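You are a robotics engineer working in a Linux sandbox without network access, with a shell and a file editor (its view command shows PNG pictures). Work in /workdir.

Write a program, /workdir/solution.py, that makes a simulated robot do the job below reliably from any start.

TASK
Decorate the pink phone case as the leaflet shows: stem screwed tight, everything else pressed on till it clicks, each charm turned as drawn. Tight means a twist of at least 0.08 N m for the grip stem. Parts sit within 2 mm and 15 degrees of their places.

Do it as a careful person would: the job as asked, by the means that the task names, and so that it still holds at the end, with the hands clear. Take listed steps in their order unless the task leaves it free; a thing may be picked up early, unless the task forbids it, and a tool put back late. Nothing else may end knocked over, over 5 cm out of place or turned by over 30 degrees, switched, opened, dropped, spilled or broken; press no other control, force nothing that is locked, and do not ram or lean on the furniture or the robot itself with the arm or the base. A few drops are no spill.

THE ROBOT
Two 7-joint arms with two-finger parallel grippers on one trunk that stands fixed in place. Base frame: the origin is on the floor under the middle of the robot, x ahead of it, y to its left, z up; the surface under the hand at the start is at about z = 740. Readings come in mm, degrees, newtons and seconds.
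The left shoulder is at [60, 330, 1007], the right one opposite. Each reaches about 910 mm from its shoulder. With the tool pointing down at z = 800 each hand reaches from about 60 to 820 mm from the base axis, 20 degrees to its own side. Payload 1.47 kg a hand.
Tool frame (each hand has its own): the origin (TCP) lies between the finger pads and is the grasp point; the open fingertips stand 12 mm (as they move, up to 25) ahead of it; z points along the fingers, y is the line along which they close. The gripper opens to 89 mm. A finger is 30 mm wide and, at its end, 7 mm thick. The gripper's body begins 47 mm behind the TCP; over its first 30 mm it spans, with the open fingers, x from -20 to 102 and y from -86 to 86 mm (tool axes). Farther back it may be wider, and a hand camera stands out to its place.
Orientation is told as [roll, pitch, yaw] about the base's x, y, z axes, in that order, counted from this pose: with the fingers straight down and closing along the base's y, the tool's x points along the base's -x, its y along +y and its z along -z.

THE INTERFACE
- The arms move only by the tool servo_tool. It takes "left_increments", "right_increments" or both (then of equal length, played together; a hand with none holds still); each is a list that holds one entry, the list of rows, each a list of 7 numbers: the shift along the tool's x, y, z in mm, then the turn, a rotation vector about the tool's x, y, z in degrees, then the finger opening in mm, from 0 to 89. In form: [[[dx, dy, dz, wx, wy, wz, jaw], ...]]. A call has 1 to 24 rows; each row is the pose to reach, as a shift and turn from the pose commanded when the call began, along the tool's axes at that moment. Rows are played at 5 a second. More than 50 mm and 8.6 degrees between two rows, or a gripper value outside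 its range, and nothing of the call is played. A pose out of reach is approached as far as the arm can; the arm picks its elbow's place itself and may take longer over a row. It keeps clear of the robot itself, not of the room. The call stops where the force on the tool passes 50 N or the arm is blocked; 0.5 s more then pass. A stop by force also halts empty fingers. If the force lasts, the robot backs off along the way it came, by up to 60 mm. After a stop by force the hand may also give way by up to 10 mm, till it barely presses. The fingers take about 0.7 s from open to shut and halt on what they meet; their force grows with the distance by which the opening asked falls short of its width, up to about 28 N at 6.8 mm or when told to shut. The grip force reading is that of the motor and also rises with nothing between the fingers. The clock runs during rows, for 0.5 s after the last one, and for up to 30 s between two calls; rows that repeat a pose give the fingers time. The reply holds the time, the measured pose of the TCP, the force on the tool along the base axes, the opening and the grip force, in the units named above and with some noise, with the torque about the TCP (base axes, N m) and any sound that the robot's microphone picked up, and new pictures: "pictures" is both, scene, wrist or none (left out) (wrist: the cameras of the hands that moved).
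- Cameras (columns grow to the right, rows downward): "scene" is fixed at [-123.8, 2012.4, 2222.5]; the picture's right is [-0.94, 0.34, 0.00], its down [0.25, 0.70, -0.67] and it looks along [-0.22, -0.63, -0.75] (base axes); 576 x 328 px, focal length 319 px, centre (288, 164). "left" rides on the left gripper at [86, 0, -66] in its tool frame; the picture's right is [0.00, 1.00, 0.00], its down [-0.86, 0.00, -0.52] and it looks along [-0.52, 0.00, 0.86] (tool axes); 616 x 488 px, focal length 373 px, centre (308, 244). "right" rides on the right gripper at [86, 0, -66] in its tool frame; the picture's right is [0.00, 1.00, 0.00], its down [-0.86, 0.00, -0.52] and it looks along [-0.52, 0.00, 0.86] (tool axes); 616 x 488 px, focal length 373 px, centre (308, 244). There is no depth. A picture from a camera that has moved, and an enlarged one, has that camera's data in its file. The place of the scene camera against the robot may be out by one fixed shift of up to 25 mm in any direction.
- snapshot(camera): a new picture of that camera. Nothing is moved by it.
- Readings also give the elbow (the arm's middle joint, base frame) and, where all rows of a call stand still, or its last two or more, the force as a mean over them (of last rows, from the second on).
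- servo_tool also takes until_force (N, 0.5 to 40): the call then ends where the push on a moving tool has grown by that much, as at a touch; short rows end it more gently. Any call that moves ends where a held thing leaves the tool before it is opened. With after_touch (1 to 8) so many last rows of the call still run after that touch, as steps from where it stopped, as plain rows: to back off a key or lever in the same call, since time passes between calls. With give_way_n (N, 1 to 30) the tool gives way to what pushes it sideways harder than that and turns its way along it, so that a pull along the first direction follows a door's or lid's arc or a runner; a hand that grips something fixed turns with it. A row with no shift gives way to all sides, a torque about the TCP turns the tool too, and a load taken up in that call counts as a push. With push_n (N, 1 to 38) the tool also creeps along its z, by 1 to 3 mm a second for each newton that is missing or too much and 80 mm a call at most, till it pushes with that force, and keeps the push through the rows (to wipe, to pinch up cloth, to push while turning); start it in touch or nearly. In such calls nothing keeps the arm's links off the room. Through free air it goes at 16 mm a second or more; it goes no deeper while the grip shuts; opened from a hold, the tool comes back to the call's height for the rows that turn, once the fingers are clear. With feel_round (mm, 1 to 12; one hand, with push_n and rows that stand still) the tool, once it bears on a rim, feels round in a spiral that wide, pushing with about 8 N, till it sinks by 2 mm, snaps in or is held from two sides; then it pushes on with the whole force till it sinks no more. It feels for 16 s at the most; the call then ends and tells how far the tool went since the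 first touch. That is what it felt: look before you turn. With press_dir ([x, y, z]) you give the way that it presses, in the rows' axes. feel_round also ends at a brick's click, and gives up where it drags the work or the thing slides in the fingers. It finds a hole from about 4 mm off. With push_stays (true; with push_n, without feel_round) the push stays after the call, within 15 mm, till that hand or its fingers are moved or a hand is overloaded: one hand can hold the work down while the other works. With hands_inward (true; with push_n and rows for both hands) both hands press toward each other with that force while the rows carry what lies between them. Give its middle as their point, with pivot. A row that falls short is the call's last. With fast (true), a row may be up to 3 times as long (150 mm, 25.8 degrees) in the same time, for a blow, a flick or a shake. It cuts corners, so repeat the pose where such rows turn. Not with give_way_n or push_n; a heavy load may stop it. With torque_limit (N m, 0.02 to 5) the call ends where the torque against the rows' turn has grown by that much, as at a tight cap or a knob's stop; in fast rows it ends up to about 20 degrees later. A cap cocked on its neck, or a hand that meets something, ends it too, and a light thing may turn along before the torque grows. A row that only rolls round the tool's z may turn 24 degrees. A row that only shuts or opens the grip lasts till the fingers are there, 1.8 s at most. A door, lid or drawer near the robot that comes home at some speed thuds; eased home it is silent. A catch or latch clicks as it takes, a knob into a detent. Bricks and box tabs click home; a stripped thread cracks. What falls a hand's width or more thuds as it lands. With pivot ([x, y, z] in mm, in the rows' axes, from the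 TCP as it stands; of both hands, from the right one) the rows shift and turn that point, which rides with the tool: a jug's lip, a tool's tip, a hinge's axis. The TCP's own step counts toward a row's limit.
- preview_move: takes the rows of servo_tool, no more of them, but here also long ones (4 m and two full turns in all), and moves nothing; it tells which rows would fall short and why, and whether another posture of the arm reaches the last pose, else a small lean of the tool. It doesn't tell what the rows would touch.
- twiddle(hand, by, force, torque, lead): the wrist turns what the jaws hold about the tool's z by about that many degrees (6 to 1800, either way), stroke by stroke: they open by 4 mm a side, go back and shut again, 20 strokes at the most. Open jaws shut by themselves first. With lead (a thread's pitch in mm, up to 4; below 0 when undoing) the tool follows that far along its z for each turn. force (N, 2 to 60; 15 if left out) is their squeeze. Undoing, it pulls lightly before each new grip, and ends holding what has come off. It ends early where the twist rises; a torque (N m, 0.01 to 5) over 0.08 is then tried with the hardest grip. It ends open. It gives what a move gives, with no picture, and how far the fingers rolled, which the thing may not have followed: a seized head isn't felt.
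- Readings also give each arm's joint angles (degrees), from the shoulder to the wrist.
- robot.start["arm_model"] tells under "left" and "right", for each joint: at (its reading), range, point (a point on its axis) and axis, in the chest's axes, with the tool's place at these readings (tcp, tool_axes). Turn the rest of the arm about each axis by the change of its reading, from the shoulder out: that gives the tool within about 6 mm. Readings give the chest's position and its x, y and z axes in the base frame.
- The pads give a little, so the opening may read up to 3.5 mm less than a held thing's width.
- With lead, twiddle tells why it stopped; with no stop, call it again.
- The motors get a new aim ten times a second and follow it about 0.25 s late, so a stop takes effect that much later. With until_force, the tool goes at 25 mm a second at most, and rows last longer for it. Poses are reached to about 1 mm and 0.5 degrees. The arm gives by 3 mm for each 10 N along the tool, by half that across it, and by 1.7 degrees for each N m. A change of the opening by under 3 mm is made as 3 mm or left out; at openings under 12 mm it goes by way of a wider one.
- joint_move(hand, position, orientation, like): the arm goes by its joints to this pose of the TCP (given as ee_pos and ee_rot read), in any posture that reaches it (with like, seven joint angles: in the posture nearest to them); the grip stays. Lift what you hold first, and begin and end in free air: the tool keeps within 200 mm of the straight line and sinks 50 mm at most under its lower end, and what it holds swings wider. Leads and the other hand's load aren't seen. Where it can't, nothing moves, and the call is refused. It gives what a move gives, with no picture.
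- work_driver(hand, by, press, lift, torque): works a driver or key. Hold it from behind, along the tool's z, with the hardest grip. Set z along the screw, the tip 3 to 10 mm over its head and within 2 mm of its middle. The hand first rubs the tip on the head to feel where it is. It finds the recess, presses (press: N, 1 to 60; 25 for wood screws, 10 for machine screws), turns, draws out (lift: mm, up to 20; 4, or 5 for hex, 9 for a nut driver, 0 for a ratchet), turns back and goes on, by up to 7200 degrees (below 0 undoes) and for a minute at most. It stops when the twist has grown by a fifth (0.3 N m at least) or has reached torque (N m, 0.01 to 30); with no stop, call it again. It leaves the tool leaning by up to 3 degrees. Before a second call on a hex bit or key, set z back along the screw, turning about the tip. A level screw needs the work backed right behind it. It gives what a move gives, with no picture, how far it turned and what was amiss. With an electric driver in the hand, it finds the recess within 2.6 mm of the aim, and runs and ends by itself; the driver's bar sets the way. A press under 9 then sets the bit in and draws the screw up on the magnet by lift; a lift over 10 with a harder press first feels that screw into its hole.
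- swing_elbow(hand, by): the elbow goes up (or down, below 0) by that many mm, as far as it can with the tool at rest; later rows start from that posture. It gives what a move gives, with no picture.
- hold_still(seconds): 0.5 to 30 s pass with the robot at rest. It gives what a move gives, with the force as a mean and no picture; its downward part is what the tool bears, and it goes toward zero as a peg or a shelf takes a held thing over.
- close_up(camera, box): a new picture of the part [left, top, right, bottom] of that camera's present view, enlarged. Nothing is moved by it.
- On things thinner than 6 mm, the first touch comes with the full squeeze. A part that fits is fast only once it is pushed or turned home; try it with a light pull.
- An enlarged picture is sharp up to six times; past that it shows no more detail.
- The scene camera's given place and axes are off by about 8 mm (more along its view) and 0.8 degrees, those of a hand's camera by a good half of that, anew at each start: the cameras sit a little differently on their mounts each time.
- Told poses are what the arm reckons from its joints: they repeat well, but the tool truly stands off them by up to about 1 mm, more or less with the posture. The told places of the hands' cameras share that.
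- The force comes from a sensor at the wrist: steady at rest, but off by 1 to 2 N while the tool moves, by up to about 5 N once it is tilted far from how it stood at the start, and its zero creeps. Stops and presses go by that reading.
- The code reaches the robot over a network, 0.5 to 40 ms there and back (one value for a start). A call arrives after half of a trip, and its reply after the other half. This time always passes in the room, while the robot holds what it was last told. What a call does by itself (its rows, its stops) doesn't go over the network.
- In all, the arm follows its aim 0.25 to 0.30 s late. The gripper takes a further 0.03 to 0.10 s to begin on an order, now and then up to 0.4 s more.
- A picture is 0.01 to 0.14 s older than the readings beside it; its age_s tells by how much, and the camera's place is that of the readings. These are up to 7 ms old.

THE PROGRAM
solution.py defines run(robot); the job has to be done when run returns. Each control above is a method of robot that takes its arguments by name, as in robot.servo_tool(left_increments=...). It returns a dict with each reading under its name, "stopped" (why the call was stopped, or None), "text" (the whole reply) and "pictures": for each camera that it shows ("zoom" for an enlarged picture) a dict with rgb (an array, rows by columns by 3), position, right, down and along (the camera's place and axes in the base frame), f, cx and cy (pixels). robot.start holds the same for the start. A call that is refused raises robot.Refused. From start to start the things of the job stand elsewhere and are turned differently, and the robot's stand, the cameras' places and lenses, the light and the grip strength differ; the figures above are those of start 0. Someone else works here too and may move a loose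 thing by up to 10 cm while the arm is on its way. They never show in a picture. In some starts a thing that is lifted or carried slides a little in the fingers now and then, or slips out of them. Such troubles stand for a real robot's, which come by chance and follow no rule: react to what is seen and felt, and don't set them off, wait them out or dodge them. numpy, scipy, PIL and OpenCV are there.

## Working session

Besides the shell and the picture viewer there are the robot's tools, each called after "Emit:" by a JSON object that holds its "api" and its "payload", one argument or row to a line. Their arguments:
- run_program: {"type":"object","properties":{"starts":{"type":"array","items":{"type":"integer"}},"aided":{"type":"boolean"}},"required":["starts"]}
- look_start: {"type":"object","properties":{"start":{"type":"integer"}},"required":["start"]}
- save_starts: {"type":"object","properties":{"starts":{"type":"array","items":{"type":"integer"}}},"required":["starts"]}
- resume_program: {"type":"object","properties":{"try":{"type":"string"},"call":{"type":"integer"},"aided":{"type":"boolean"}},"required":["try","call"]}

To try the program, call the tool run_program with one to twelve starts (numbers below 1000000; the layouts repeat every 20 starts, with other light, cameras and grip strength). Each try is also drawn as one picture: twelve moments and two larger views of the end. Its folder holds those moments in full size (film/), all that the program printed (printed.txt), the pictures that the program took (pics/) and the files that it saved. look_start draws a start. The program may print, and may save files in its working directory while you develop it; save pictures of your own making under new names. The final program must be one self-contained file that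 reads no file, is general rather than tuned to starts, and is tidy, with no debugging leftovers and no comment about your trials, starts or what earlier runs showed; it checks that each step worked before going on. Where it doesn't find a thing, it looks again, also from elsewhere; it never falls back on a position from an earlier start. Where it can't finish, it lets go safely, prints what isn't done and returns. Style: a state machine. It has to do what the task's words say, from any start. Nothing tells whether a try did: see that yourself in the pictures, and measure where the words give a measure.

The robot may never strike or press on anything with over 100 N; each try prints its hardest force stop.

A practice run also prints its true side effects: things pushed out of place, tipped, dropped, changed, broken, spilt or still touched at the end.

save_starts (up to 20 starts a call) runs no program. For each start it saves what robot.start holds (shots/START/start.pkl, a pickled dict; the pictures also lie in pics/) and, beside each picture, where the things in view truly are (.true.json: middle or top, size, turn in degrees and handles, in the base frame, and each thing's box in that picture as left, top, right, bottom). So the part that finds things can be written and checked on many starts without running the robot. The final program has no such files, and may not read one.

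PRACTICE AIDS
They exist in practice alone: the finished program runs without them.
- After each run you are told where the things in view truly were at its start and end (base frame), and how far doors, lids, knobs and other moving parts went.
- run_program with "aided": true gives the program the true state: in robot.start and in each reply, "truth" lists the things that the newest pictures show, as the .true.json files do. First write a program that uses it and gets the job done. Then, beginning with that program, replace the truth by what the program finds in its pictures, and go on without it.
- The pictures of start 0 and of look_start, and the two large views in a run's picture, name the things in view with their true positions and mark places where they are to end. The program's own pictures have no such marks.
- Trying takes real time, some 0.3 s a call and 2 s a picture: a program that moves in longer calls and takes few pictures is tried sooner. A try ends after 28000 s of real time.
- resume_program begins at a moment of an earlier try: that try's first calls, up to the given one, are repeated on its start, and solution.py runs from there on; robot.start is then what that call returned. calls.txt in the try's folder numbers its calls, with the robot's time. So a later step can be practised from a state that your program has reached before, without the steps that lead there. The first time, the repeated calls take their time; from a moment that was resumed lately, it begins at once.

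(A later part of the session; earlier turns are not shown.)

```bash
cd /workdir && cat src/30_case.py src/40_parts.py src/50_fit.py
```

```text
# ---------------------------------------------------------------- the case

TABLE_HEIGHT = 740.0
CASE_ABOVE_TABLE = 29.0
CASE_SIZE = np.array([81.0, 169.0])
CASE_PINK = np.array([200.0, 124.0, 148.0])
WINDOW = np.array([-19.4, 46.4, 0.0])
HOLES = {"star": (21, 65), "round": (21, 33), "stem": (0, -5), "triangle": (-25, -34),
         "square": (25, -34), "heart": (0, -52), "diamond": (-25, -70), "hexagon": (25, -70)}


def pink_pixels(view):
    red, green, blue = np.moveaxis(cv2.GaussianBlur(view.rgb, (0, 0), 0.8) + 1.0, -1, 0)
    return (red > 1.22 * green) & (red < 2.0 * green) & (blue > 0.93 * green) & (red > 1.08 * blue) & (red > 45)


def outlines(mask):
    contours = cv2.findContours(mask.astype(np.uint8), cv2.RETR_EXTERNAL, cv2.CHAIN_APPROX_NONE)[0]
    return sorted((contour[:, 0] for contour in contours), key=cv2.contourArea, reverse=True)


def spot_case(view):
    """The rough pose of the case's face, if the whole of it is in view."""
    level = TABLE_HEIGHT + CASE_ABOVE_TABLE
    pink = pink_pixels(view)
    for outline in outlines(pink)[:4]:
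        box = cv2.boxPoints(cv2.minAreaRect(view.on_level(outline, level)[:, :2].astype(np.float32)))
        short, long = sorted((box[1] - box[0], box[2] - box[1]), key=np.linalg.norm)
        if np.abs([np.linalg.norm(short), np.linalg.norm(long)] - CASE_SIZE - 4).max() > 14:
            continue
        for yaw in (heading(long) - 90, heading(long) + 90):
            case = Pose(spin(yaw), [*box.mean(0), level])
            probes = view.project(case([WINDOW, -WINDOW * [1, 0.4, 1]])).round().astype(int)
            if view.shows(probes).all() and list(pink[probes[:, 1], probes[:, 0]]) == [False, True]:
                return case
    return None


def spot_hole(view, point, slack, diameter=6.0):
    """The pixel at the middle of the dark hole near this point of the case, or None."""
    scale = view.scale(point)
    reach = int((slack + diameter) * scale)
    corner = np.maximum(view.project(point).round().astype(int) - reach, 0)
    patch = view.rgb[corner[1]:corner[1] + 2 * reach, corner[0]:corner[0] + 2 * reach, 0].astype(np.float32)
    if min(patch.shape) < 8 or not view.shows(view.project(point)):
        return None
    width = int(1.6 * diameter * scale) | 1
    face = cv2.morphologyEx(cv2.GaussianBlur(patch, (0, 0), 0.3 * scale), cv2.MORPH_CLOSE, np.ones((width, width)))
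    shade = patch / (face + 1)
    best = None
    for outline in outlines(cv2.GaussianBlur(shade, (0, 0), 0.15 * scale) < 0.66):
        if len(outline) < 10 or outline.min() == 0 or (outline.max(0) >= np.array(patch.shape[::-1]) - 1).any():
            continue
        inside = cv2.fillConvexPoly(np.zeros(patch.shape, np.uint8), cv2.convexHull(outline), 1)
        rim = view.on_level(outline + corner, point[2])[:, :2]
        radii = np.linalg.norm(rim - rim.mean(0), axis=1) + 0.5 / scale
        if abs(2 * radii.mean() / diameter - 1) > 0.22 or radii.std() > 0.12 * radii.mean():
            continue
        dark = np.percentile(shade[inside > 0], 75)
        weight = np.clip((0.92 - shade) / max(0.92 - dark, 0.2), 0, 1) * cv2.dilate(inside, np.ones((5, 5)))
        rows, columns = np.indices(patch.shape)
        pixel = corner + np.array([(columns * weight).sum(), (rows * weight).sum()]) / weight.sum()
        miss = np.linalg.norm(view.on_level(pixel, point[2]) - point)
        if miss < slack and (best is None or miss < best[0]):
            best = miss, pixel


def spot_holes(view, case, slack, names=HOLES):
    """Pairs of a hole's place on the case and its pixel."""
    found = [(np.array([*HOLES[name], 0.0]), 8.6 if name == "stem" else 6.0) for name in names]
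    found = [(place, spot_hole(view, case(place), slack, diameter)) for place, diameter in found]
    return [(place, pixel) for place, pixel in found if pixel is not None]


def calibrate(sightings, case):
    """Fits the camera's mount and the case's pose to (view, holes) pairs; also gives the error in pixels."""
    def unpack(x):
        return CAMERA_MOUNT @ Pose(turn(x[:3]), x[3:6]), Pose(spin(x[6]) @ case.R, case.p + x[7:10])

    def errors(x):
        mount, fitted = unpack(x)
        rows = []
        for (view, holes), shift in zip(sightings, x[10:].reshape(-1, 3)):
            places, pixels = map(np.array, zip(*holes))
            rows.append(view.project(fitted(places) + shift, view.tool @ mount) - pixels)
        return np.concatenate(rows).ravel()

    def residuals(x):
        priors = [x[:3] / 0.7, x[3:6] / 6.0, [(case.p[2] + x[9] - TABLE_HEIGHT - CASE_ABOVE_TABLE) / 1.0], x[10:] / 0.2]
        return np.concatenate([errors(x) / 0.25, *priors])

    x = least_squares(residuals, np.zeros(10 + 3 * len(sightings)), loss="soft_l1", f_scale=2.0).x
    return *unpack(x), float(np.median(np.abs(errors(x))))


def white_balance(view, case):
    """The gains that bring the case's face to its nominal colour."""
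    grid = np.mgrid[-30:31:4, -70:71:4, 0:1].reshape(3, -1).T
    pixels = view.project(case(grid)).round().astype(int)
    columns, rows = pixels[view.shows(pixels)].T
    return CASE_PINK / np.median(view.rgb[rows, columns][pink_pixels(view)[rows, columns]], axis=0)


# ---------------------------------------------------------------- the parts

SOCKET_DEPTH = 4.5


def arc(radius, start, end, corners, centre=(0.0, 0.0)):
    angles = np.radians(np.linspace(start, end, corners))
    return centre + np.reshape(radius, (-1, 1)) * np.c_[np.cos(angles), np.sin(angles)]


def polygon(radius, corners=36, start=90.0, centre=(0.0, 0.0)):
    return arc(radius, start, start + 360 - 360 / corners, corners, centre)


def rounded_box(width, length, radius):
    centres = np.array([(1, 1), (-1, 1), (-1, -1), (1, -1)]) * [width / 2 - radius, length / 2 - radius]
    return np.vstack([arc(radius, 90 * k, 90 * k + 90, 6, centre) for k, centre in enumerate(centres)])


def heart_outline():
    lobe = arc(4.7, -39, 150, 12, (4.3, 3.3))
    return np.vstack([[(0, -8.8)], lobe, [(0, 5.2)], lobe[::-1] * [-1, 1]])


class Shape:
    """A body of upright prisms (outline, bottom, top), less its hollows."""

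    CELL = 0.25

    def __init__(self, prisms, hollows=()):
        self.pieces = [np.array([(*point, z) for point in outline for z in levels]) for outline, *levels in prisms]
        self.corners = np.vstack(self.pieces)
        self.low, high = self.corners.min(0) - 1, self.corners.max(0) + 1
        self.middle, self.radius = (self.low + high) / 2, np.linalg.norm(high - self.low - 2) / 2
        self.cells = np.zeros(np.ceil((high - self.low) / self.CELL).astype(int), bool)
        edges = []
        for solid, bodies in ((True, prisms), (False, hollows)):
            for outline, bottom, top in bodies:
                corners = np.round(((outline - self.low[:2]) / self.CELL - 0.5) * 16).astype(np.int32)
                section = cv2.fillPoly(np.zeros(self.cells.shape[:2], np.uint8), [corners[:, ::-1].copy()], 1, shift=4)
                first, last = (round((z - self.low[2]) / self.CELL) for z in (bottom, top))
                self.cells[section > 0, first:last] = solid
                edges += self.trace(outline if solid else outline[::-1], bottom, top)
        self.points, self.tangents, self.first, self.second, self.lengths = map(np.array, zip(*edges))
        self.sharp = (self.first * self.second).sum(1) < 0.85
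        self.bulk = self.low + (np.argwhere(self.cells[1::3, 1::3, 1::3]) * 3 + 1.5) * self.CELL

    @staticmethod
    def trace(outline, bottom, top):
        """Points along a prism's edges, each with its direction, its two faces' normals and its length."""
        def dots(a, b):
            count = max(1, round(np.linalg.norm(b - a) / 1.2))
            return [(a + (k + 0.5) / count * (b - a), unit(b - a), np.linalg.norm(b - a) / count) for k in range(count)]

        ring = np.c_[outline, np.zeros(len(outline))]
        normals = unit(np.cross(np.roll(ring, -1, 0) - ring, UP))
        edges = []
        for a, b, normal, before in zip(ring, np.roll(ring, -1, 0), normals, np.roll(normals, 1, 0)):
            for start, end, other in ((a + top * UP, b + top * UP, UP), (a + bottom * UP, b + bottom * UP, -UP),
                                      (a + bottom * UP, a + top * UP, before)):
                edges += [(point, tangent, normal, other, length) for point, tangent, length in dots(start, end)]
        return edges

    def contains(self, points):
        index = np.clip(((points - self.low) / self.CELL).astype(int), 0, np.array(self.cells.shape) - 1)
        return self.cells[index[..., 0], index[..., 1], index[..., 2]]

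    def visible(self, eye):
        """The edge points seen from the eye: places, directions across them, lengths, and which are outer edges."""
        rays = unit(eye - self.points)
        first, second = (self.first * rays).sum(1) > 0, (self.second * rays).sum(1) > 0
        keep = np.flatnonzero((first != second) | (first & self.sharp))
        rays, rim, bulge = rays[keep], (first != second)[keep], unit(self.first + self.second)[keep]
        across = unit(np.cross(self.tangents[keep], rays))
        across *= np.where((across * bulge).sum(1, keepdims=True) < 0, -1, 1)
        start = self.points[keep] + 0.45 * np.where(rim[:, None], across, bulge)
        march = rays[:, None] * np.arange(0, 22, 0.8)[:, None]
        seen = ~self.contains(start[:, None] + march).any(1)
        outer = rim & ~self.contains(start[:, None] - march).any(1)
        return self.points[keep][seen], across[seen], self.lengths[keep][seen], outer[seen]


class Part:
    """A thing to fit. Its origin is under the middle of its head; y points to the top of the leaflet's drawing."""

    def __init__(self, name, shape, seat, symmetry, grips, stub, colour):
        self.name, self.shape, self.symmetry, self.grips, self.stub, self.colour = name, shape, symmetry, grips, stub, colour
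        self.seat = np.array(seat, float)
        self.reach = -shape.corners[:, 2].min() or SOCKET_DEPTH
        self.height = shape.corners[:, 2].max()
        self.waist = shape.pieces[0][:, 2].mean()
        self.span = np.linalg.norm(shape.corners[:, :2], axis=1).max()
        self.footprint = shape.cells.any(2).sum() * shape.CELL ** 2

    def twins(self, pose, step=10):
        """The poses in which the part looks the same as in this one."""
        return [Pose(pose.R @ spin(angle), pose.p) for angle in np.arange(0, 360, 360 / self.symmetry if self.symmetry else step)]


def charm(name, outline, symmetry, grips, colour):
    shape = Shape([(outline, 0.1, 7.9), (polygon(2.5, 16), -2.8, 0.1), (polygon(1.8, 12), -4, -2.8)])
    return Part(name, shape, (*HOLES[name], 0), symmetry, grips, (5.0, 0), colour)


def leaflet_parts():
    """The parts in the leaflet's order. Symmetry 0 is round; a grip is a heading along which the fingers may
    close on the head, and how far off their middle it may lie; a stub is what they can take from below: its width, and
    the level up to which they come; a colour is its hue, how far that may stray, and its least saturation."""
    stem = Shape([(polygon(12.75), 0, 8), (polygon(7.0, 28), 8, 18), (polygon(4.0, 16), -3, 0), (polygon(3.2, 16), -4, -3)])
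    rails = [(rounded_box(2.6, 52, 0.5) + (x, 0), -4, 0) for x in (-11.5, 11.5)]
    guard = Shape([(rounded_box(31, 61, 6), 0, 5), *rails], [(polygon(7.6, 28, centre=(0, y)), 0, 5) for y in (-17.9, 0, 17.9)])
    disc = Shape([(polygon(17.0, 48), 0, 8), (polygon(15.5, 48), 8, 9.5)], [(polygon(7.25, 28), 0, SOCKET_DEPTH)])
    return [Part("stem", stem, (*HOLES["stem"], 0), 0, [(0, 10)], (8.0, 0), None),
            Part("guard", guard, WINDOW, 2, [(0, 10)], (61.0, 4.5), (43, 19, 0.45)),
            charm("round", polygon(8.45), 0, [(0, 10)], (21, 11, 0.68)),
            charm("star", polygon(np.tile([10.4, 5.2], 5), 10), 5, [(90, 4)], (45, 11, 0.72)),
            charm("heart", heart_outline(), 1, [(90, 7), (0, 10)], (0, 12, 0.54)),
            charm("square", polygon(10.5, 4, 45), 4, [(0, 10)], (128, 35, 0.22)),
            charm("triangle", polygon(10.9, 3), 3, [(90, 10)], (272, 24, 0.42)),
            charm("hexagon", polygon(9.2, 6, 0), 6, [(90, 10)], (185, 22, 0.32)),
            charm("diamond", polygon([10.5, 7.5, 10.5, 7.5], 4), 2, [(35.5, 10), (-35.5, 10)], (224, 17, 0.45)),
            Part("disc", disc, (*HOLES["stem"], 13.5), 0, [(0, 10)], (34.0, 5), (268, 26, 0.24))]


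# ---------------------------------------------------------------- finding a part's pose in pictures

def ramp(x, width):
    return np.clip(x / width, -1, 1)


def evidence(part, colours):
    """For each pixel: 1 where it has the part's colour, 0.5 if washed out by glare, 0 in doubt, -1 where it has not."""
    hue, saturation, value = np.moveaxis(cv2.cvtColor(colours + 0.008, cv2.COLOR_RGB2HSV), -1, 0)
    if part.colour is None:
        pale = ramp(0.24 - saturation, 0.05)
        bright = max(np.percentile(np.where(pale > 0, value, 0), 99), 0.4)
        return np.minimum(pale, ramp(value / bright - 0.4, 0.08)).astype(np.float32)
    middle, spread, least = part.colour
    stray = np.abs(wrap(hue - middle))
    golden = (hue - 27) / 10 + (saturation - 0.43) / 0.2
    rich = ramp(saturation - least, 0.05)
    if part.name == "guard":
        rich = np.minimum(rich, ramp(golden - 1.1, 0.3))
    wood = (np.abs(hue - 25) < 11) & (saturation > 0.3) & (golden < 0.9)
    pink = (np.abs(hue - 340) < 10) & (np.abs(saturation - 0.39) < 0.11)
    grey = (saturation < 0.16) & (value < 0.55)
    foreign = (stray > spread + (50 if middle > 100 else 12)) & ((saturation > 0.25) | (value < 0.55))
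    doubt = ~(wood | pink | grey | foreign)
    washed = doubt & (stray < 0.7 * spread) & (saturation > 0.55 * least)
    return np.maximum(np.minimum(ramp(spread - stray, 3.0), rich), doubt + 0.5 * washed - 1.0).astype(np.float32)


class Sight:
    """A view, prepared for one part that is expected near a point."""

    def __init__(self, view, part, near):
        self.view, self.scale = view, view.scale(near)
        self.step = max(0.1, 0.8 / self.scale)
        self.colours = view.colours(max(0.7, 0.1 * self.scale))
        self.grain = np.median(np.linalg.norm(np.diff(self.colours[::4], axis=1), axis=2)) * 2 * self.step * self.scale
        self.evidence = evidence(part, view.colours(max(0.7, 0.16 * self.scale)))
        radius = part.shape.radius * self.scale
        self.blobs = [self.pick_blob(self.evidence > least, view.project(near), radius) for least in (0.7, 0.2, -0.3)]
        self.blob = self.blobs[0] if len(self.blobs[0]) > 60 * self.scale ** 2 else self.blobs[1]
        slope = np.hypot(*(np.linalg.norm(cv2.Sobel(self.colours, -1, *way), axis=2) for way in ((1, 0), (0, 1))))
        self.lines = self.contrast(slope * self.step * self.scale / 4, self.colours) > 1.6

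    def contrast(self, change, colours):
        """A change of colour over two steps, as a multiple of what shading and grain would give."""
        return change / np.hypot(0.02 * np.linalg.norm(colours, axis=2), 2.2 * self.grain + 0.002)

    def pick_blob(self, mask, expected, radius):
        """The pixels of the patch in the mask that is largest and nearest."""
        mask = cv2.morphologyEx(mask.astype(np.uint8), cv2.MORPH_OPEN, np.ones((int(0.35 * self.scale) * 2 + 1,) * 2))
        joined = cv2.morphologyEx(mask, cv2.MORPH_CLOSE, np.ones((int(0.6 * self.scale) * 2 + 1,) * 2))
        count, labels, stats, centres = cv2.connectedComponentsWithStats(joined)
        if count < 2:
            return np.zeros((0, 2), int)
        worth = np.sqrt(stats[1:, cv2.CC_STAT_AREA]) / (1 + (np.linalg.norm(centres[1:] - expected, axis=1) / radius) ** 2)
        return np.argwhere((labels == 1 + worth.argmax()) & (mask > 0))[:, ::-1]

    def tangent_planes(self, blob):
        """Outward normals of planes through the camera that touch the blob."""
        ways = polygon(1.0, 20)
        hull = cv2.convexHull(blob.astype(np.int32))[:, 0]
        tips = hull[(hull @ ways.T).argmax(0)]
        normals = unit(np.cross(self.view.rays(tips + ways[:, ::-1] * [-1, 1]), self.view.rays(tips)))
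        return normals[self.view.shows(tips, 3)]

    def match(self, shape, pose, reach):
        """For each visible edge point: its place, the way across, how far off the picture's edge is, and its weight."""
        points, across, lengths, outer = shape.visible(pose.inverse(self.view.camera.p))
        points, across = pose(points), across @ pose.R.T
        keep = self.view.shows(self.view.project(points), 3)
        points, across, lengths, outer = points[keep], across[keep], lengths[keep], outer[keep]
        if not keep.any():
            return points, across, lengths, lengths, lengths, outer
        step = self.step
        offsets = step * np.arange(-int(reach / step) - 4, int(reach / step) + 5)
        grid = points[:, None] + offsets[:, None] * across[:, None]
        along = 0.25 * unit(np.cross(across, points - self.view.camera.p))[:, None]
        colours = (self.view.sample(self.colours, grid + along) + self.view.sample(self.colours, grid - along)) / 2
        belief = self.view.sample(self.evidence, grid)
        change = np.linalg.norm(colours[:, 4:-2] - colours[:, 2:-4], axis=2)
        before, peak, after = change[:, :-2], change[:, 1:-1], change[:, 2:]
        contrast = self.contrast(peak, colours[:, 4:-4])
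        support = contrast ** 2 / (contrast ** 2 + 1) * ((peak >= before) & (peak >= after))
        border = 0.5 + 0.25 * (belief[:, :-8] - belief[:, 8:])
        support *= np.where(outer[:, None], np.minimum(1, 0.1 + 1.2 * border), 0.75 + 0.25 * np.minimum(belief[:, :-8], belief[:, 8:]))
        best = (support + 0.2 * np.tanh(contrast / 8) * (support > 0) - 0.25 * (offsets[4:-4] / reach) ** 2).argmax(1)
        before, peak, after, support = (a[np.arange(len(best)), best] for a in (before, peak, after, support))
        finer = np.clip(0.5 * (after - before) / np.maximum(2 * peak - before - after, 1e-6), -0.5, 0.5)
        return points, across, offsets[4:-4][best] + step * finer, support, lengths, outer

    def mismatch(self, shape, pose):
        """Areas in mm2: of the blob that the shape leaves out plus the background that it covers, and of the shape."""
        cell = 1.0 * self.scale
        size = (self.view.size / cell).astype(int)
        inside, blob = np.zeros((2, size[1], size[0]), bool)
        for image, pixels in ((inside, self.view.project(pose(shape.bulk))), (blob, self.blob)):
            columns, rows = ((pixels[self.view.shows(pixels)] + 0.5) * size / self.view.size).astype(int).T
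            image[rows, columns] = True
        belief = cv2.resize(self.evidence, tuple(size), interpolation=cv2.INTER_AREA)
        return (blob & ~inside & (belief > 0.5)).sum() + (inside & (belief < -0.9)).sum() * 0.5, inside.sum()

    def unexplained(self, shape, pose):
        """The area in mm2 of lines in the picture that lie on the shape, away from all its edges."""
        canvas = np.zeros(self.lines.shape, np.uint8)
        cv2.fillConvexPoly(canvas, cv2.convexHull(self.view.project(pose(shape.corners)).astype(np.int32)), 1)
        for pixel in self.view.project(pose(shape.visible(pose.inverse(self.view.camera.p))[0])).astype(int):
            cv2.circle(canvas, pixel.tolist(), int(1.1 * self.scale), 0, -1)
        return (self.lines & (canvas > 0) & (self.evidence > -0.3)).sum() / self.scale ** 2


class Fit:
    """A pose of a part, drawn onto the edges of the sights and scored.
    A prior is a pose, the axes in which it is held, and its spreads: three turns and three shifts."""

    def __init__(self, part, sights, pose, prior=None, reaches=(2.0, 1.5, 1.0, 0.7, 0.5, 0.4, 0.4)):
        self.pose, self.slack = pose, np.zeros((len(sights), 3))
        for reach in reaches:
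            self.refine(part.shape, sights, reach, prior)
        self.score = found = length = wrong = area = 0.0
        for sight, slack in zip(sights, self.slack):
            _, _, offsets, support, lengths, outer = sight.match(part.shape, self.pose.shifted(slack), 0.4)
            support = support / (1 + (offsets / 0.4) ** 4)
            amiss, covered = sight.mismatch(part.shape, self.pose.shifted(slack))
            self.score += lengths @ (support - 0.35) - 0.5 * amiss - 10 * slack @ slack
            self.score -= 2 * sight.unexplained(part.shape, self.pose.shifted(slack))
            found, length, wrong, area = found + lengths @ (support * outer), length + lengths @ outer, wrong + amiss, area + covered
        self.outline, self.amiss = found / max(length, 1), wrong / max(area, 1)
        self.good = self.outline > 0.62 and self.amiss < 0.2

    def refine(self, shape, sights, reach, prior):
        size = 6 + self.slack.size
        normal = np.diag([30.0] * 3 + [0.3] * 3 + [1 / 0.3 ** 2 if len(sights) > 1 else 1e6] * self.slack.size)
        right = -normal @ np.r_[np.zeros(6), self.slack.ravel()]
        for k, sight in enumerate(sights):
            points, across, offsets, support, lengths, outer = sight.match(shape, self.pose.shifted(self.slack[k]), reach)
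            weights = support * lengths * np.where(outer, 1, 0.5) / (1 + (2 * offsets / reach) ** 2) / 0.3 ** 2
            rows = np.zeros((len(points), size))
            rows[:, :3], rows[:, 3:6], rows[:, 6 + 3 * k:9 + 3 * k] = np.cross(points - self.pose.p, across), across, across
            normal += rows.T * weights @ rows
            right += rows.T @ (weights * offsets)
        if prior:
            expected, axes, spreads = prior
            for at, miss, spread in ((slice(0, 3), np.radians(turn_of(expected.R @ self.pose.R.T)), np.radians(spreads[:3])),
                                     (slice(3, 6), expected.p - self.pose.p, np.array(spreads[3:]))):
                stiffness = axes / spread ** 2 @ axes.T
                normal[at, at] += stiffness
                right[at] += stiffness @ miss
        step = np.linalg.solve(normal, right)
        self.pose = Pose(turn(np.degrees(step[:3])) @ self.pose.R, self.pose.p + step[3:6])
        self.slack += step[6:].reshape(-1, 3)


def postures(part):
    """Turns of a part that cover all the ways in which it can lie, and the tilt of each."""
    axes = [(tilt, swing(UP, spin(way) @ turn([tilt, 0, 0]) @ UP)) for tilt in (0, 12, 25, 40, 57, 74, 90, 107, 125, 143, 162, 180)
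            for way in np.arange(0, 360, 360 / max(1, round(30 * math.sin(math.radians(tilt)))))]
    spins = np.array([spin(angle) for angle in np.arange(0, 360 / part.symmetry, 6)] if part.symmetry else [np.eye(3)])
    return np.vstack([R @ spins for _, R in axes]), np.repeat([tilt for tilt, _ in axes], len(spins))


def guesses(part, sights, blobs):
    """Poses whose hulls suit the blobs: the best few for each class of tilt."""
    planes = [sight.tangent_planes(blob) for sight, blob in zip(sights, blobs)]
    normals = np.vstack(planes)
    if min(map(len, planes)) < 8:
        return []
    levels = np.concatenate([plane @ sight.view.camera.p for plane, sight in zip(planes, sights)])
    turns, tilts = postures(part)
    room = levels - np.array([(normal @ turns @ part.shape.corners.T).max(1) for normal in normals]).T
    weights = np.ones_like(room)
    for _ in range(3):
        normal = np.einsum("ak,ki,kj->aij", weights, normals, normals, optimize=True) + 1e-9 * np.eye(3)
        places = np.linalg.solve(normal, (weights * room @ normals)[..., None])[..., 0]
        misses = room - places @ normals.T
        weights = 1 / (1 + (misses / 0.7) ** 2)
    costs = np.log1p((misses / 0.7) ** 2).mean(1)
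    poses = []
    for low, high in ((0, 0), (1, 60), (61, 110), (111, 179), (180, 180)):
        left = np.where((tilts >= low) & (tilts <= high), costs, np.inf)
        for _ in range(2):
            k = left.argmin()
            if left[k] < costs.min() + 0.45:
                poses.append(Pose(turns[k], places[k]))
            left[np.einsum("aij,ij->a", turns, turns[k]) > 1 + 2 * math.cos(math.radians(28))] = np.inf
    return poses


def locate(part, sights):
    """The best fit of a part to two or more sights, or None."""
    sights = [sight for sight in sights if len(sight.blob) > 30 * sight.scale ** 2]
    if len(sights) < 2:
        return None
    fits = []
    for blobs in zip(*(sight.blobs for sight in sights)):
        if min(map(len, blobs)) > 100:
            fits += [Fit(part, sights, pose) for pose in guesses(part, sights, blobs)]
    return max(fits, key=lambda fit: fit.score + 4 * (fit.pose.tilt < 45), default=None)
```

```bash
cd /workdir && cat src/60_bench.py src/70_plan.py
```

```text
# ---------------------------------------------------------------- what stands on the table

JIG_SIZE, JIG_HEIGHT = np.array([120.0, 204.0]), 16.0
TRAY_SIZE, TRAY_HEIGHT = np.array([90.0, 140.0]), 12.0
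LEAFLET_DEPTH, LEAFLET_HEIGHT = 185.0, 265.0


class Block:
    """A convex obstacle round some points: twelve walls, the first two along the axes given, and a top."""

    def __init__(self, points, axes=np.eye(3), slope=None):
        self.normals = np.vstack([np.c_[polygon(1.0, 12, heading(axes[:, 0])), np.zeros(12)], UP, UP if slope is None else slope])
        self.levels = (np.asarray(points) @ self.normals.T).max(0)

    @classmethod
    def box(cls, pose, size):
        return cls(pose(np.array([(1, 1, 0), (-1, 1, 0), (-1, -1, 0), (1, -1, 0)]) * [*size, 0] / 2), pose.R)

    @classmethod
    def post(cls, top, radius):
        return cls(top + np.c_[polygon(radius, 12), np.zeros(12)])

    def distance(self, points):
        return (points @ self.normals.T - self.levels).max(-1)


def finger_free(view):
    """Where in a whole picture the wide-open fingers are sure not to be."""
    rows, columns = np.indices(view.rgb.shape[:2])
    return (rows < view.centre[1] + 0.13 * view.f) | (np.abs(columns - view.centre[0]) < 0.28 * view.f)


def paper_outlines(view, table):
    """The outlines of large white sheets."""
    _, saturation, value = np.moveaxis(cv2.cvtColor(view.colours(0.8), cv2.COLOR_RGB2HSV), -1, 0)
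    white = cv2.morphologyEx(((saturation < 0.22) & (value > 0.45)).astype(np.uint8), cv2.MORPH_CLOSE, np.ones((5, 5)))
    return [outline for outline in outlines(white)[:6]
            if cv2.contourArea(view.on_level(cv2.convexHull(outline)[:, 0], table)[:, :2].astype(np.float32)) > 4000]


def leaflet_block(view, outline, table):
    """The leaning leaflet behind the straight foot of this outline, or None."""
    points = view.on_level(outline[view.shows(outline, 3)], table)
    points = points[np.linalg.norm(points - view.camera.p, axis=1) < 900]
    best = (0, None, None)
    for yaw in np.arange(-45, 45, 0.5):
        depths = points @ spin(yaw)[:, 0]
        if len(depths) > 40:
            foot = np.percentile(depths, 4)
            best = max(best, ((np.abs(depths - foot) < 2.5).sum(), yaw, foot), key=lambda line: line[0])
    count, yaw, foot = best
    if count < 40:
        return None
    axes = spin(yaw)
    span = (points @ axes)[np.abs(points @ axes[:, 0] - foot) < 4, 1]
    corners = [(foot - 6 + depth, side, table + height) for side in (span.min() - 5, span.max() + 5)
               for depth, height in ((0, 0), (LEAFLET_DEPTH, LEAFLET_HEIGHT), (LEAFLET_DEPTH + 30, 0))]
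    return Block(corners @ axes.T, axes, axes @ unit([-LEAFLET_HEIGHT, 0, LEAFLET_DEPTH]))


def patches(view, part, table):
    """Patches of the part's colour that lie off the papers: (place, ray to it, area in mm2, mean evidence)."""
    belief = evidence(part, view.colours(0.7))
    mask = (belief > 0.2).astype(np.uint8)
    for outline in paper_outlines(view, table):
        cv2.fillConvexPoly(mask, cv2.convexHull(outline), 0)
    count, labels, stats, centres = cv2.connectedComponentsWithStats(cv2.morphologyEx(mask, cv2.MORPH_OPEN, np.ones((2, 2))))
    found = []
    for k in np.flatnonzero(stats[1:, cv2.CC_STAT_AREA] > 20) + 1:
        place = view.on_level(centres[k] - 0.5, table + 12)
        area = stats[k, cv2.CC_STAT_AREA] / view.scale(place) ** 2 / np.linalg.norm(view.rays(centres[k]))
        if np.linalg.norm(place - view.camera.p) < 750 and place[0] > 120:
            found.append((place, unit(place - view.camera.p), area, belief[labels == k].mean()))
    return found


class Bench:
    """What is known of the table: the case, the fixed obstacles, and where the parts are or may be."""

    def __init__(self, case, parts):
        self.case, self.parts = case, parts
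        self.leaflets, self.trays, self.spares = [], [], []
        self.spots = {part: [] for part in parts}
        self.poses, self.seated = {}, []

    @property
    def table(self):
        return self.case.p[2] - CASE_ABOVE_TABLE

    def see_leaflets(self, views):
        blocks = [leaflet_block(view, outline, self.table) for view in views for outline in paper_outlines(view, self.table)]
        self.leaflets = [block for block in blocks if block]

    def see_trays(self, views):
        level = self.table + TRAY_HEIGHT
        grid = np.moveaxis(np.mgrid[150:950:2.0, -650:650:2.0, level:level + 1][..., 0], 0, -1)
        dark, seen = np.zeros((2, *grid.shape[:2]))
        for view in views:
            _, saturation, value = np.moveaxis(cv2.cvtColor(view.colours(0.8), cv2.COLOR_RGB2HSV), -1, 0)
            shown = view.shows(view.project(grid)) * view.sample(finger_free(view).astype(np.float32), grid)
            dark += shown * view.sample(((value < 0.5) & (saturation < 0.28)).astype(np.float32), grid)
            seen += shown
        self.trays = []
        for outline in outlines(dark > 0.55 * seen + 0.01)[:12]:
            centre, size, yaw = cv2.minAreaRect(grid[outline[:, 1], outline[:, 0], :2].astype(np.float32))
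            if np.abs(sorted(size) / TRAY_SIZE - 1).max() < 0.25:
                self.trays.append(Block.box(Pose(spin(yaw), [*centre, level]), size))

    def likely_spots(self, views, part):
        """The places in these views where the part may lie, the likeliest first."""
        groups = []
        for view in views:
            for patch in patches(view, part, self.table):
                group = next((group for group in groups if np.linalg.norm(group[0][0] - patch[0]) < 16), None)
                if group is None:
                    groups.append([patch])
                else:
                    group.append(patch)
        rated = []
        for group in groups:
            places, rays, areas, beliefs = map(np.array, zip(*group))
            pulls = np.eye(3) - 0.97 * rays[:, None] * rays[..., None]
            place = np.linalg.solve(pulls.sum(0), np.einsum("aij,aj->i", pulls, places))
            odd = np.abs(np.log(areas / (1.25 * part.footprint))).min()
            if odd < 1.3:
                rated.append((odd - beliefs.max() - 0.1 * min(len(group), 3) + np.linalg.norm(place - self.case.p) / 600, place))
        return [place for _, place in sorted(rated, key=lambda pair: pair[0])]

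    def see_all(self, views):
        self.see_leaflets(views)
        self.see_trays(views)
        self.spots = {part: self.likely_spots(views, part) for part in self.parts}
        white = self.spots[self.parts[0]]
        self.spares = [place for place in white[1:] if any(tray.distance(place - 30 * UP) < 8 for tray in self.trays)]

    def seat(self, part):
        return Pose(self.case.R, self.case(part.seat))

    def near_seat(self, part, pose, sideways, above):
        miss = pose.p - self.case(part.seat)
        return pose.tilt < 15 and math.hypot(*miss[:2]) < sideways and miss[2] < above

    def twist(self, part, pose):
        """By how many degrees the part is turned otherwise than drawn."""
        return abs(wrap(heading(pose.R[:, 0]) - heading(self.case.R[:, 0]), 360 / part.symmetry)) if part.symmetry else 0.0

    def at_rest(self, part, pose):
        """A pose as seen, made level if it nearly is, and laid on the table if it nearly touches."""
        for way in (UP, -UP):
            if angle_between(pose.R[:, 2], way) < 5:
                pose = Pose(swing(pose.R[:, 2], way) @ pose.R, pose.p)
        height = pose(part.shape.corners)[:, 2].min() - self.table
        return pose.raised(-height) if height < 3 else pose

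    def free_spots(self, part):
        """Points on the table in front of the case with room for the part, the roomiest first."""
        blocks = self.blocks(without=part)[1:]
        spots = [self.case.p + (x, y, -CASE_ABOVE_TABLE) for x in (-150, -180) for y in range(-120, 121, 40)]
        rated = [(min(45, *(block.distance(spot) for block in blocks)) - 0.03 * abs(spot[1]), spot) for spot in spots]
        return [spot for room, spot in sorted(rated, key=lambda pair: -pair[0]) if room > part.span + 8]

    def blocks(self, without=None):
        """All obstacles but one part."""
        blocks = [Block.box(Pose(np.eye(3), [0, 0, self.table]), (9000, 9000)), Block.box(self.case, CASE_SIZE),
                  Block.box(self.case.raised(JIG_HEIGHT - CASE_ABOVE_TABLE), JIG_SIZE), *self.trays, *self.leaflets]
        blocks += [Block.post(place + 9 * UP, 11) for place in self.spares]
        for part in self.parts:
            pose = self.seat(part) if part in self.seated else self.poses.get(part)
            if part is not without and pose:
                blocks += [Block(pose(corners), pose.R) for corners in part.shape.pieces]
            elif part is not without and self.spots[part]:
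                blocks.append(Block.post(self.spots[part][0] + (part.height + 2) * UP, part.span + 1))
        return blocks


# ---------------------------------------------------------------- choosing grips and ways

PICK_MARGIN = 4.0
RELEASE_MARGIN = 2.5
PITCHES = (0, -5, 5, -10, 10, -16, 16, -23, 23, -30, 30)
DEPTHS = (1.5, 0.8, 0.0, -0.8)
SHIFTS = (0, -4, 4, -7, 7, -10, 10)
PICK_STANCES = ((0, 0), (20, 0), (-15, 0), (-28, 0), (0, 10), (0, -10), (0, 20), (0, -20))
PUT_STANCES = ((-28, 0), (20, 0), (35, 0), (50, 0), (0, 25), (0, -25), (0, 45), (0, -45))


@functools.lru_cache(maxsize=256)
def hand_points(narrow, wide):
    """Points round the hand, in tool axes, while its opening goes from narrow to wide."""
    tip, half = fingertip(narrow), wide / 2
    profile = [(narrow / 2, tip), (half + 2, tip), (half + 7, tip), (half + 9.5, tip - 3.5), (half + 12, tip - 7),
               (half + 14, tip - 11), (half + 20, tip - 20), (half + 32, tip - 38)]
    body = [(x, 58 + 0.4 * wide, -39) for x in (-28, 40, 110)] + [(-28, 0, -39), (122, 30, -45), (-68, 50, -90),
                                                                   (-60, 60, -200), (60, 60, -200)]
    half_hand = np.array([(x, y, z) for x in np.linspace(-15, 15, 7) for y, z in profile] + body)
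    return np.vstack([half_hand, half_hand * [1, -1, 1]])


class Room:
    """Tells how far points stay from a set of blocks; height counts double, as it is known better."""

    def __init__(self, blocks):
        double = np.array([1.0] * 12 + [2.0, 2.0])
        self.normals = np.vstack([block.normals * double[:, None] for block in blocks]).T
        self.levels = np.concatenate([block.levels * double for block in blocks])

    def __call__(self, points):
        return (points @ self.normals - self.levels).reshape(len(points), -1, 14).max(2).min()


class Grip:
    """A way to hold a part: the tool's pose in the part's frame, the width between the pads, how much less that
    may turn out to be, the opening with which the fingers come, and their lean and roll for putting it down."""

    def __init__(self, tool, width, give, opening, stance=(0, 0), on_peg=False):
        self.tool, self.width, self.give, self.opening, self.stance, self.on_peg = tool, width, give, opening, stance, on_peg
        self.picking = tool(hand_points(width, opening))
        self.placing = tool(hand_points(width, width + 2 * RELEASE_MARGIN))


def pinch(points):
    """Pads that close along y on these points: the point between them, their distance, and how far their contacts are askew."""
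    across = points[:, 1]
    near, far = points[across < across.min() + 0.4], points[across > across.max() - 0.4]
    middle = (near.mean(0) + far.mean(0)) / 2
    askew = np.maximum(0, np.maximum(near.min(0) - far.max(0), far.min(0) - near.max(0)))
    return np.array([middle[0], (across.min() + across.max()) / 2, middle[2]]), np.ptp(across), math.hypot(askew[0], askew[2])


def head_grips(part, pitches=PITCHES, depths=DEPTHS):
    """The ways to hold a part's head that are fit for seating it, as (cost, grip), the surest first."""
    choices = sorted((2.5 * (part.name == "heart") * k + 0.12 * abs(pitch) + 0.02 * shift ** 2 + 1.2 * (1.5 - depth),
                      closing + flip - 90, pitch, shift, depth)
                     for k, (closing, play) in enumerate(part.grips) for flip in ((0, 180) if part.symmetry % 2 else (0,))
                     for pitch in ((0,) if part.name == "stem" else pitches) for shift in SHIFTS if abs(shift) <= play
                     for depth in depths if part.waist + depth > 3)
    for cost, yaw, pitch, shift, depth in choices:
        middle, width, _ = pinch(part.shape.pieces[0] @ spin(yaw))
        R = tool_axes(yaw, pitch)
        tool = Pose(R, spin(yaw) @ middle - R @ [shift, 0, fingertip(width) - depth])
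        yield cost, Grip(tool, width, 2.0, width + 2 * PICK_MARGIN, (pitch, 0))


def awkwardness(part, ups):
    """For each of these upward directions in the part's frame: how hard it is to take once it has toppled to rest."""
    arms, rests = part.shape.bulk.mean(0) - part.shape.corners, ups
    for _ in range(120):
        lowest = arms[(rests @ arms.T).argmax(1)]
        rests = unit(rests - 0.02 * unit(lowest - rests * (lowest * rests).sum(1, keepdims=True)))
    tilts, falls = np.degrees(np.arccos(np.clip([rests[:, 2], (rests * ups).sum(1)], -1, 1)))
    return np.interp(tilts, [0, 37, 43, 60, 160, 175], [0, 2, 8, 15, 15, 5]) + 0.09 * falls


def loose_grips(part, pose):
    """The ways to take a part however it lies, as (cost, grip). Firm ones that can put it down more handily come first."""
    choices = []
    for yaw in heading(pose.R[:, 2 if 10 < pose.tilt < 170 else 0]) + np.arange(0, 360, 10):
        for pick in PICK_STANCES:
            R, puts = pose.R.T @ tool_axes(yaw, *pick), (pick, *PUT_STANCES)
            outcomes = awkwardness(part, unit([R @ tool_axes(0, *put)[2] + 0.2 * pose.R[2] for put in puts]))
            points, oblique = part.shape.points @ R, abs(R[2, 1]) * math.hypot(*R[:2, 1])
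            for tip in np.arange(points[:, 2].min() + 5, points[:, 2].max(), 1.25 + part.span / 30):
                covered = points[points[:, 2] < tip - 1]
                middle, width, askew = pinch(covered)
                wedge = width - np.ptp(points[points[:, 2] < tip - 3, 1])
                cornered = max(0, width - min(np.ptp(covered @ spin(angle)[1]) for angle in (-15, 15)))
                cost = 10 * askew / width + 14 * oblique + 4 * wedge + 1.5 * cornered + 0.05 * math.hypot(*pick)
                choices += [(cost + outcome + 0.01 * math.hypot(*put) + 0.015 * shift ** 2 + 15 * (abs(shift) > 12), R, width,
                             (middle[0] - shift, middle[1], tip - fingertip(width)), put)
                            for put, outcome in zip(puts, outcomes) for shift in (*SHIFTS, -12, 12, -16, 16)
                            if wedge < 1 and (put is pick or outcome < outcomes[0] - 1)]
    for cost, R, width, place, put in sorted(choices, key=lambda choice: choice[0]):
        yield cost, Grip(Pose(R, R @ place), width, 0.4 * width, width + 2 * PICK_MARGIN, put)


def stub_grips(part):
    """The ways to hold a part from below as (cost, grip): by its peg, or by its rim, crosswise to its head's grip."""
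    width, level = part.stub
    closings = range(0, 360 // part.symmetry, 15) if part.symmetry and not level else (90,)
    for shift in (0, -4, 4, -8, 8, -11, 11):
        for closing in closings:
            R = spin(closing - 90)
            tool = Pose(R, R @ [-shift, 0, level - 0.3 - fingertip(width)])
            yield 0.012 * shift ** 2, Grip(tool, width, 2.5, width + 6, on_peg=not level)


class Plan:
    """A hand, its grip, the part's poses where it is taken and where it is brought, and the state that follows there."""

    def __init__(self, hand, grip, source, target, then):
        self.hand, self.grip, self.source, self.target, self.then = hand, grip, source, target, then
        self.retries = 0


def sites(hand, room, grip, points, poses):
    """The poses of a part at which the hand can hold it, each as (cost, winding of the last joint, pose)."""
    found = []
    for pose in poses:
        tool, clearance = pose @ grip.tool, room(pose(points))
        if clearance > 1.0 and hand.reaches(tool) and hand.reaches(tool.raised(45)):
            length, winding, _ = hand.posture(tool)
            strain = 0.004 * max(0, length - 450) + 0.02 * max(0, abs(winding - 180) - 125)
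            found.append((0.4 * max(0, 5 - clearance) ** 2 + strain, winding, pose))
    return found


def plan_move(room, hands, grips, sources, targets, then, limit, attempt=1):
    """The best plan that takes a part from one of the sources to one of targets(hand, grip), or None.
    Each further attempt favours coming from another side."""
    best, variety = None, min(attempt // 3, 3)
    for cost, grip in grips:
        if cost > limit:
            break
        for hand in hands:
            picks = sites(hand, room, grip, grip.picking, sources)
            puts = sites(hand, room, grip, grip.placing, targets(hand, grip)) if picks else []
            for pick_cost, wound, pick in picks:
                habit = variety * abs(wrap(wound - 67 * attempt)) / 180
                for put_cost, unwound, put in puts:
                    total = cost + pick_cost + put_cost + habit + 0.003 * abs(wound - unwound)
                    if total < limit:
                        limit, best = total, Plan(hand, grip, pick, put, then)
    return best


def route(hand, room, goal, load):
    """The lowest way up, across and down to the goal that keeps the hand and its load clear, or None.
    A load is carried gently."""
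    here = hand.command
    points = np.vstack([hand_points(min(hand.gap, hand.jaw, 40), max(hand.gap, hand.jaw)), *load])
    for lift in (0, 10, 20, 35, 50, 70, 100, 140, 190, 250, 320):
        level = min(here.p[2], goal.p[2]) + lift
        corners = [here, *(pose.raised(max(level - pose.p[2], 0)) for pose in (here, goal)), goal]
        across = hand.path(corners[1], corners[2], 8)
        if all(room(pose(points)) > 20 and hand.posture(pose)[0] < ARM_LENGTH for pose in across):
            legs = [hand.path(a, b, 12 if load else step) for a, b, step in zip(corners, corners[1:], (20, 36, 20))
                    if np.linalg.norm(a.p - b.p) > 1 or b is corners[2]]
            return [pose for leg in legs for pose in leg + leg[-1:]]
    return None
```

```bash
cd /workdir && sed -n 1,290p src/80_job.py
```

```text
# ---------------------------------------------------------------- the job

HOVER = 30.0
HANDOVER_HEIGHT = 150.0
TRIES_PER_PART = 24
RETRIES_PER_HOLD = 2
STEM_PITCH = 1.25
STEM_TORQUE = 0.14


class Job:
    """The state machine. Each state is a method that returns the next one; Trouble leads to recover."""

    def __init__(self, robot):
        self.robot, self.sounds, latest = robot, set(), dict(robot.start)
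        self.hands = [Hand(robot, side, latest, self.sounds) for side in ("left", "right")]
        self.parts = leaflet_parts()
        self.bench = self.hand = self.part = self.plan = None
        self.tries, self.firm, self.doubted = 0, False, set()

    def run(self):
        state = self.survey
        while state:
            try:
                state = state()
            except (Trouble, self.robot.Refused) as trouble:
                print(f"{self.part.name if self.part else 'case'}: {trouble}")
                state = self.recover

    @property
    def home(self):
        """Whether the part at hand has clicked or been found firm."""
        return self.firm or "snap" in self.sounds

    # ---- moving about

    def other(self, hand):
        return self.hands[hand is self.hands[0]]

    def room(self):
        return Room(self.bench.blocks(without=self.part if any(hand.held for hand in self.hands) else None))

    def can_stand(self, hand, room, pose):
        return hand.reaches(pose) and room(pose(hand_points(40, WIDE_OPEN))) > 25

    def travel(self, hand, goal):
        """Brings the hand to the goal, clear of all things on the table."""
        hand.parked = False
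        hand.raise_elbow()
        way = route(hand, self.room(), goal, [hand.held(self.part.shape.corners)] if hand.held else [])
        stopped = hand.follow(way) if way else "there is no free way"
        if stopped:
            raise Trouble(stopped)
        hand.settle(goal, 1.5)
        if np.linalg.norm(hand.pose.p - goal.p) > 6:
            raise Trouble("the hand fell short of its goal")

    def park(self, hand):
        if not hand.parked:
            place = np.array([340, hand.sign * 400, TABLE_HEIGHT + 280])
            pose = Pose(tool_axes(heading(place - hand.shoulder) + np.clip(hand.winding(hand.pose), 100, 260)), place)
            hand.jaw = WIDE_OPEN
            try:
                self.travel(hand, pose)
            finally:
                if hand.pose.p[2] > TABLE_HEIGHT + 220:
                    hand.straighten(pose)
            hand.parked = True

    def go(self, hand, goal):
        """Makes this hand the one at work and brings it to the goal, after the other has made way."""
        self.park(self.other(hand))
        self.hand = hand
        self.travel(hand, goal)

    # ---- getting to know the bench

    def survey(self):
        pictures = []
        for x, y, z, lean in ((340, 190, 360, 0), (430, 130, 380, -12), (250, 130, 380, 6), (380, 330, 400, -6)):
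            for hand in self.hands:
                hand.straighten(Pose(tool_axes(0, lean), [x, hand.sign * y, TABLE_HEIGHT + z]))
                pictures.append((hand, hand.look()))
            case = next(filter(None, (spot_case(view) for _, view in pictures)), None)
            if case and len(pictures) >= 4:
                break
        else:
            raise Trouble("it is nowhere to be seen")
        self.bench = Bench(case, self.parts)
        for hand, view in pictures:
            view.gains = np.float32(white_balance(view, case))
        self.bench.see_leaflets([view for _, view in pictures])
        for hand in self.hands:
            self.calibrate(hand)
        for hand, view in pictures:
            view.camera, view.gains = view.tool @ hand.mount, np.float32(hand.gains)
        self.bench.see_all([view for _, view in pictures])
        return self.choose

    def calibrate(self, hand):
        """Finds how the hand's camera sits on its mount, from the case's holes seen from several sides."""
        case, sightings, error = self.bench.case, [], None
        for yaw, lean, offset, distance in ((20, 0, (0, -40), 230), (20, 15, (0, 50), 200), (90, 0, (0, 0), 180),
                                            (90, -12, (-30, 0), 230), (160, 0, (0, 0), 220), (160, 15, (-50, 0), 200)):
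            pose = hand.viewpoint(case.p + (*offset, 0), tool_axes(hand.sign * yaw, lean), distance)
            poses = (pose.shifted(back * unit((hand.shoulder - pose.p) * [1, 1, 0])) for back in range(0, 120, 10))
            pose = next((pose for pose in poses if self.can_stand(hand, self.room(), pose)), None)
            if pose:
                self.go(hand, pose)
                view = hand.look()
                holes = spot_holes(view, spot_case(view) or case, 13)
                if len(holes) >= 4:
                    sightings.append((view, holes))
                    hand.mount, case, error = calibrate(sightings, case)
        if len(sightings) < 4 or error > 0.5:
            raise Trouble(f"the {hand.side} camera could not be calibrated")
        hand.case = self.bench.case = case
        hand.gains = np.median([white_balance(view, case) for view, _ in sightings], axis=0)

    def see_case(self, hand, aim):
        """Brings the case's pose up to date from its free holes; those near the aim count most."""
        view, case = hand.look(), hand.case
        holes = spot_holes(view, case, 5, [name for name in HOLES if name not in (part.name for part in self.bench.seated)])
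        if holes:
            places = np.array([case(place) for place, _ in holes])
            shifts = view.on_level([pixel for _, pixel in holes], case.p[2]) - places
            spreads = 0.1 + np.linalg.norm(places - aim, axis=1, keepdims=True) / 150

            def residuals(x):
                return np.r_[((np.cross(UP, places - aim) * math.radians(x[2]) + (x[0], x[1], 0) - shifts) / spreads).ravel(), x[2] / 0.4]

            x = least_squares(residuals, np.zeros(3), loss="soft_l1").x
            hand.case = Pose(spin(x[2]) @ case.R, aim + (x[0], x[1], 0) + spin(x[2]) @ (case.p - aim))
        self.bench.case = hand.case

    # ---- finding a part

    def choose(self):
        if "pop" in self.sounds:
            self.doubt_neighbours()
        self.part = next((part for part in self.parts if part not in self.bench.seated), None)
        self.tries, self.firm = 0, False
        self.sounds.clear()
        return self.find if self.part else self.finish

    def doubt_neighbours(self):
        """Something has come loose: puts the pressed-on parts near the last one back on the list."""
        bench = self.bench
        for part in bench.seated[1:]:
            if np.linalg.norm(part.seat - self.part.seat) < 55 and part not in self.doubted:
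                self.doubted.add(part)
                bench.seated.remove(part)
                bench.poses[part], bench.spots[part] = bench.seat(part), [bench.seat(part)(part.shape.middle)]

    def find(self):
        part, bench = self.part, self.bench
        self.tries += 1
        if self.tries > TRIES_PER_PART:
            return self.finish
        for attempt in range(4):
            if attempt:
                self.search(attempt)
            for spot in bench.spots[part][:attempt + 1]:
                pose = self.inspect(spot)
                if pose:
                    bench.poses[part], bench.spots[part] = pose, [pose(part.shape.middle)]
                    return self.decide
        self.tries += TRIES_PER_PART // 4
        raise Trouble("it is nowhere to be seen")

    def search(self, attempt):
        """Takes new pictures of the table, first round the part's last place, then all over."""
        bench, part = self.bench, self.part
        bench.poses.pop(part, None)
        last = [(spot + (x, y, 0), 0) for spot in bench.spots[part][:1] for x, y in ((-60, -70), (30, 70))]
        grid = [(bench.case.p + (x, y, 0), 0 if attempt == 2 else 70) for y in (280, 0, -280) for x in (-130, 110)]
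        views = []
        for point, yaw in last if attempt == 1 and last else grid:
            hand = min(self.hands, key=lambda hand: np.linalg.norm(hand.shoulder - point) - 120 * (hand is self.hand))
            yaw = heading(point - hand.shoulder) + hand.sign * (35 + yaw)
            poses = (hand.viewpoint(point, tool_axes(yaw, lean), 370, -8) for lean in (15, 5, -5, -15, -25))
            pose = next((pose for pose in poses if self.can_stand(hand, self.room(), pose)), None)
            if pose:
                hand.jaw = WIDE_OPEN
                self.go(hand, pose)
                views.append(hand.look())
        bench.spots[part] = bench.likely_spots(views, part)

    def viewpoints(self, spot, avoid):
        """A hand and two poses from which its camera sees the spot from left and right, at a yaw not yet used."""
        room, choices = self.room(), []
        for hand in self.hands:
            for winding in range(30, 331, 20):
                yaw = heading(spot - hand.shoulder) + winding
                for lean in (6, -6, -18, -30):
                    poses = [hand.viewpoint(spot, tool_axes(yaw, lean), 175, -12, right) for right in (-20, 20)]
                    if all(abs(wrap(yaw - used)) > 55 for used in avoid) and all(self.can_stand(hand, room, pose) for pose in poses):
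                        cost = np.linalg.norm(hand.shoulder - spot) - 4 * lean + 0.5 * abs(winding - hand.winding(hand.pose))
                        choices.append((cost, hand, yaw, sorted(poses, key=lambda pose: np.linalg.norm(pose.p - hand.pose.p))))
                        break
        return min(choices, key=lambda choice: choice[0])[1:] if choices else (None, None, [])

    def inspect(self, spot):
        """The part's pose, if close pictures show it at this spot."""
        part, sights, yaws, fit = self.part, [], [], None
        for _ in range(2):
            hand, yaw, poses = self.viewpoints(spot, yaws)
            yaws.append(yaw)
            for pose in poses:
                hand.jaw = WIDE_OPEN
                self.go(hand, pose)
                sight = Sight(hand.look_at(spot, part.shape.radius + 14), part, spot)
                if len(sight.blob) < 30 * sight.scale ** 2 and not sights:
                    return None
                if not sights:
                    spot = sight.view.on_level(sight.blob.mean(0), spot[2])
                sights.append(sight)
            fit = locate(part, sights)
            if not poses or not fit or fit.outline < 0.45 or (fit.good and fit.pose.tilt < 50):
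                break
        return fit.pose if fit and fit.good else None

    # ---- deciding how to take it

    def decide(self):
        part, bench = self.part, self.bench
        pose = bench.poses[part]
        if bench.near_seat(part, pose, 4.5, 2.5) and bench.twist(part, pose) < 11:
            if self.home:
                return self.accept
            if part in self.doubted:
                return self.tamp
        pose = bench.at_rest(part, pose)
        plan = functools.partial(plan_move, Room(bench.blocks(without=part)), self.hands, attempt=self.tries)
        self.plan = (pose.tilt < 65 and plan(head_grips(part), part.twins(pose, 5), self.seats, self.gauge, 14)
                     or pose.tilt > 140 and plan(stub_grips(part), part.twins(pose, 5), self.offers, self.hand_over, 14)
                     or plan(loose_grips(part, pose), [pose], self.rests, self.set_down, 55))
        if not self.plan:
            raise Trouble("there is no way to take it")
        in_place = self.plan.then == self.gauge and bench.near_seat(part, pose, 4.5, part.reach + 2)
        return self.reseat if in_place and (self.home or self.tries % 4) else self.pick

    def seats(self, hand, grip):
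        """The poses in which the part sits as drawn."""
        return self.part.twins(self.bench.seat(self.part))

    def rests(self, hand, grip):
        """Poses in which the part, so held, may be put down on the table."""
        turns = [tool_axes(yaw, *grip.stance) @ grip.tool.R.T for yaw in range(0, 360, 30)]
        return [Pose(R, spot + (3 - (self.part.shape.corners @ R[2]).min()) * UP)
                for spot in self.bench.free_spots(self.part)[:2] for R in turns]

    def offers(self, hand, grip):
        """Poses in which this hand holds the part's head out to the other."""
        bench = self.bench
        station = [max(bench.case.p[0] - 130, 410), bench.case.p[1] / 2, bench.table + HANDOVER_HEIGHT]
        return [Pose(swing(UP, [0, -hand.sign, 0]) @ spin(roll), station) for roll in range(0, 360, 30)]

    # ---- taking and carrying it

    def approach(self):
        hand, grip = self.plan.hand, self.plan.grip
        tool = self.plan.source @ grip.tool
        hand.jaw = grip.opening
        self.go(hand, tool.shifted(-HOVER * tool.R[:, 2]))
        fit = self.see_source(self.plan, np.eye(3))
        if fit.outline < 0.5 or fit.amiss > 0.35:
            raise Trouble("it is no longer where it was")
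        self.grasp(self.plan, fit.pose.p)

    def see_source(self, plan, axes):
        """A last look at the part that is to be taken. Its place along the last of the axes is taken as known."""
        part, middle = self.part, plan.source(self.part.shape.middle)
        sight = Sight(plan.hand.look_at(middle, part.shape.radius + 8), part, middle)
        return Fit(part, [sight], plan.source, (plan.source, axes, (0.5, 0.5, 3, 3, 3, 0.05)))

    def grasp(self, plan, place):
        """Goes in and closes on the part at this place."""
        hand, grip, source = plan.hand, plan.grip, Pose(plan.source.R, place)
        tool = source @ grip.tool
        along = tool.R[:, 2]
        near = tool.shifted(-4 * grip.on_peg * along)
        if hand.move(near, 6, until_force=6):
            raise Trouble("the fingers met something on the way")
        hand.settle(near)
        if grip.on_peg and hand.touch(tool.shifted(2.5 * along)):
            source = source.shifted(along * (along @ (hand.pose.p - tool.p)))
        hand.set_jaw(0)
```

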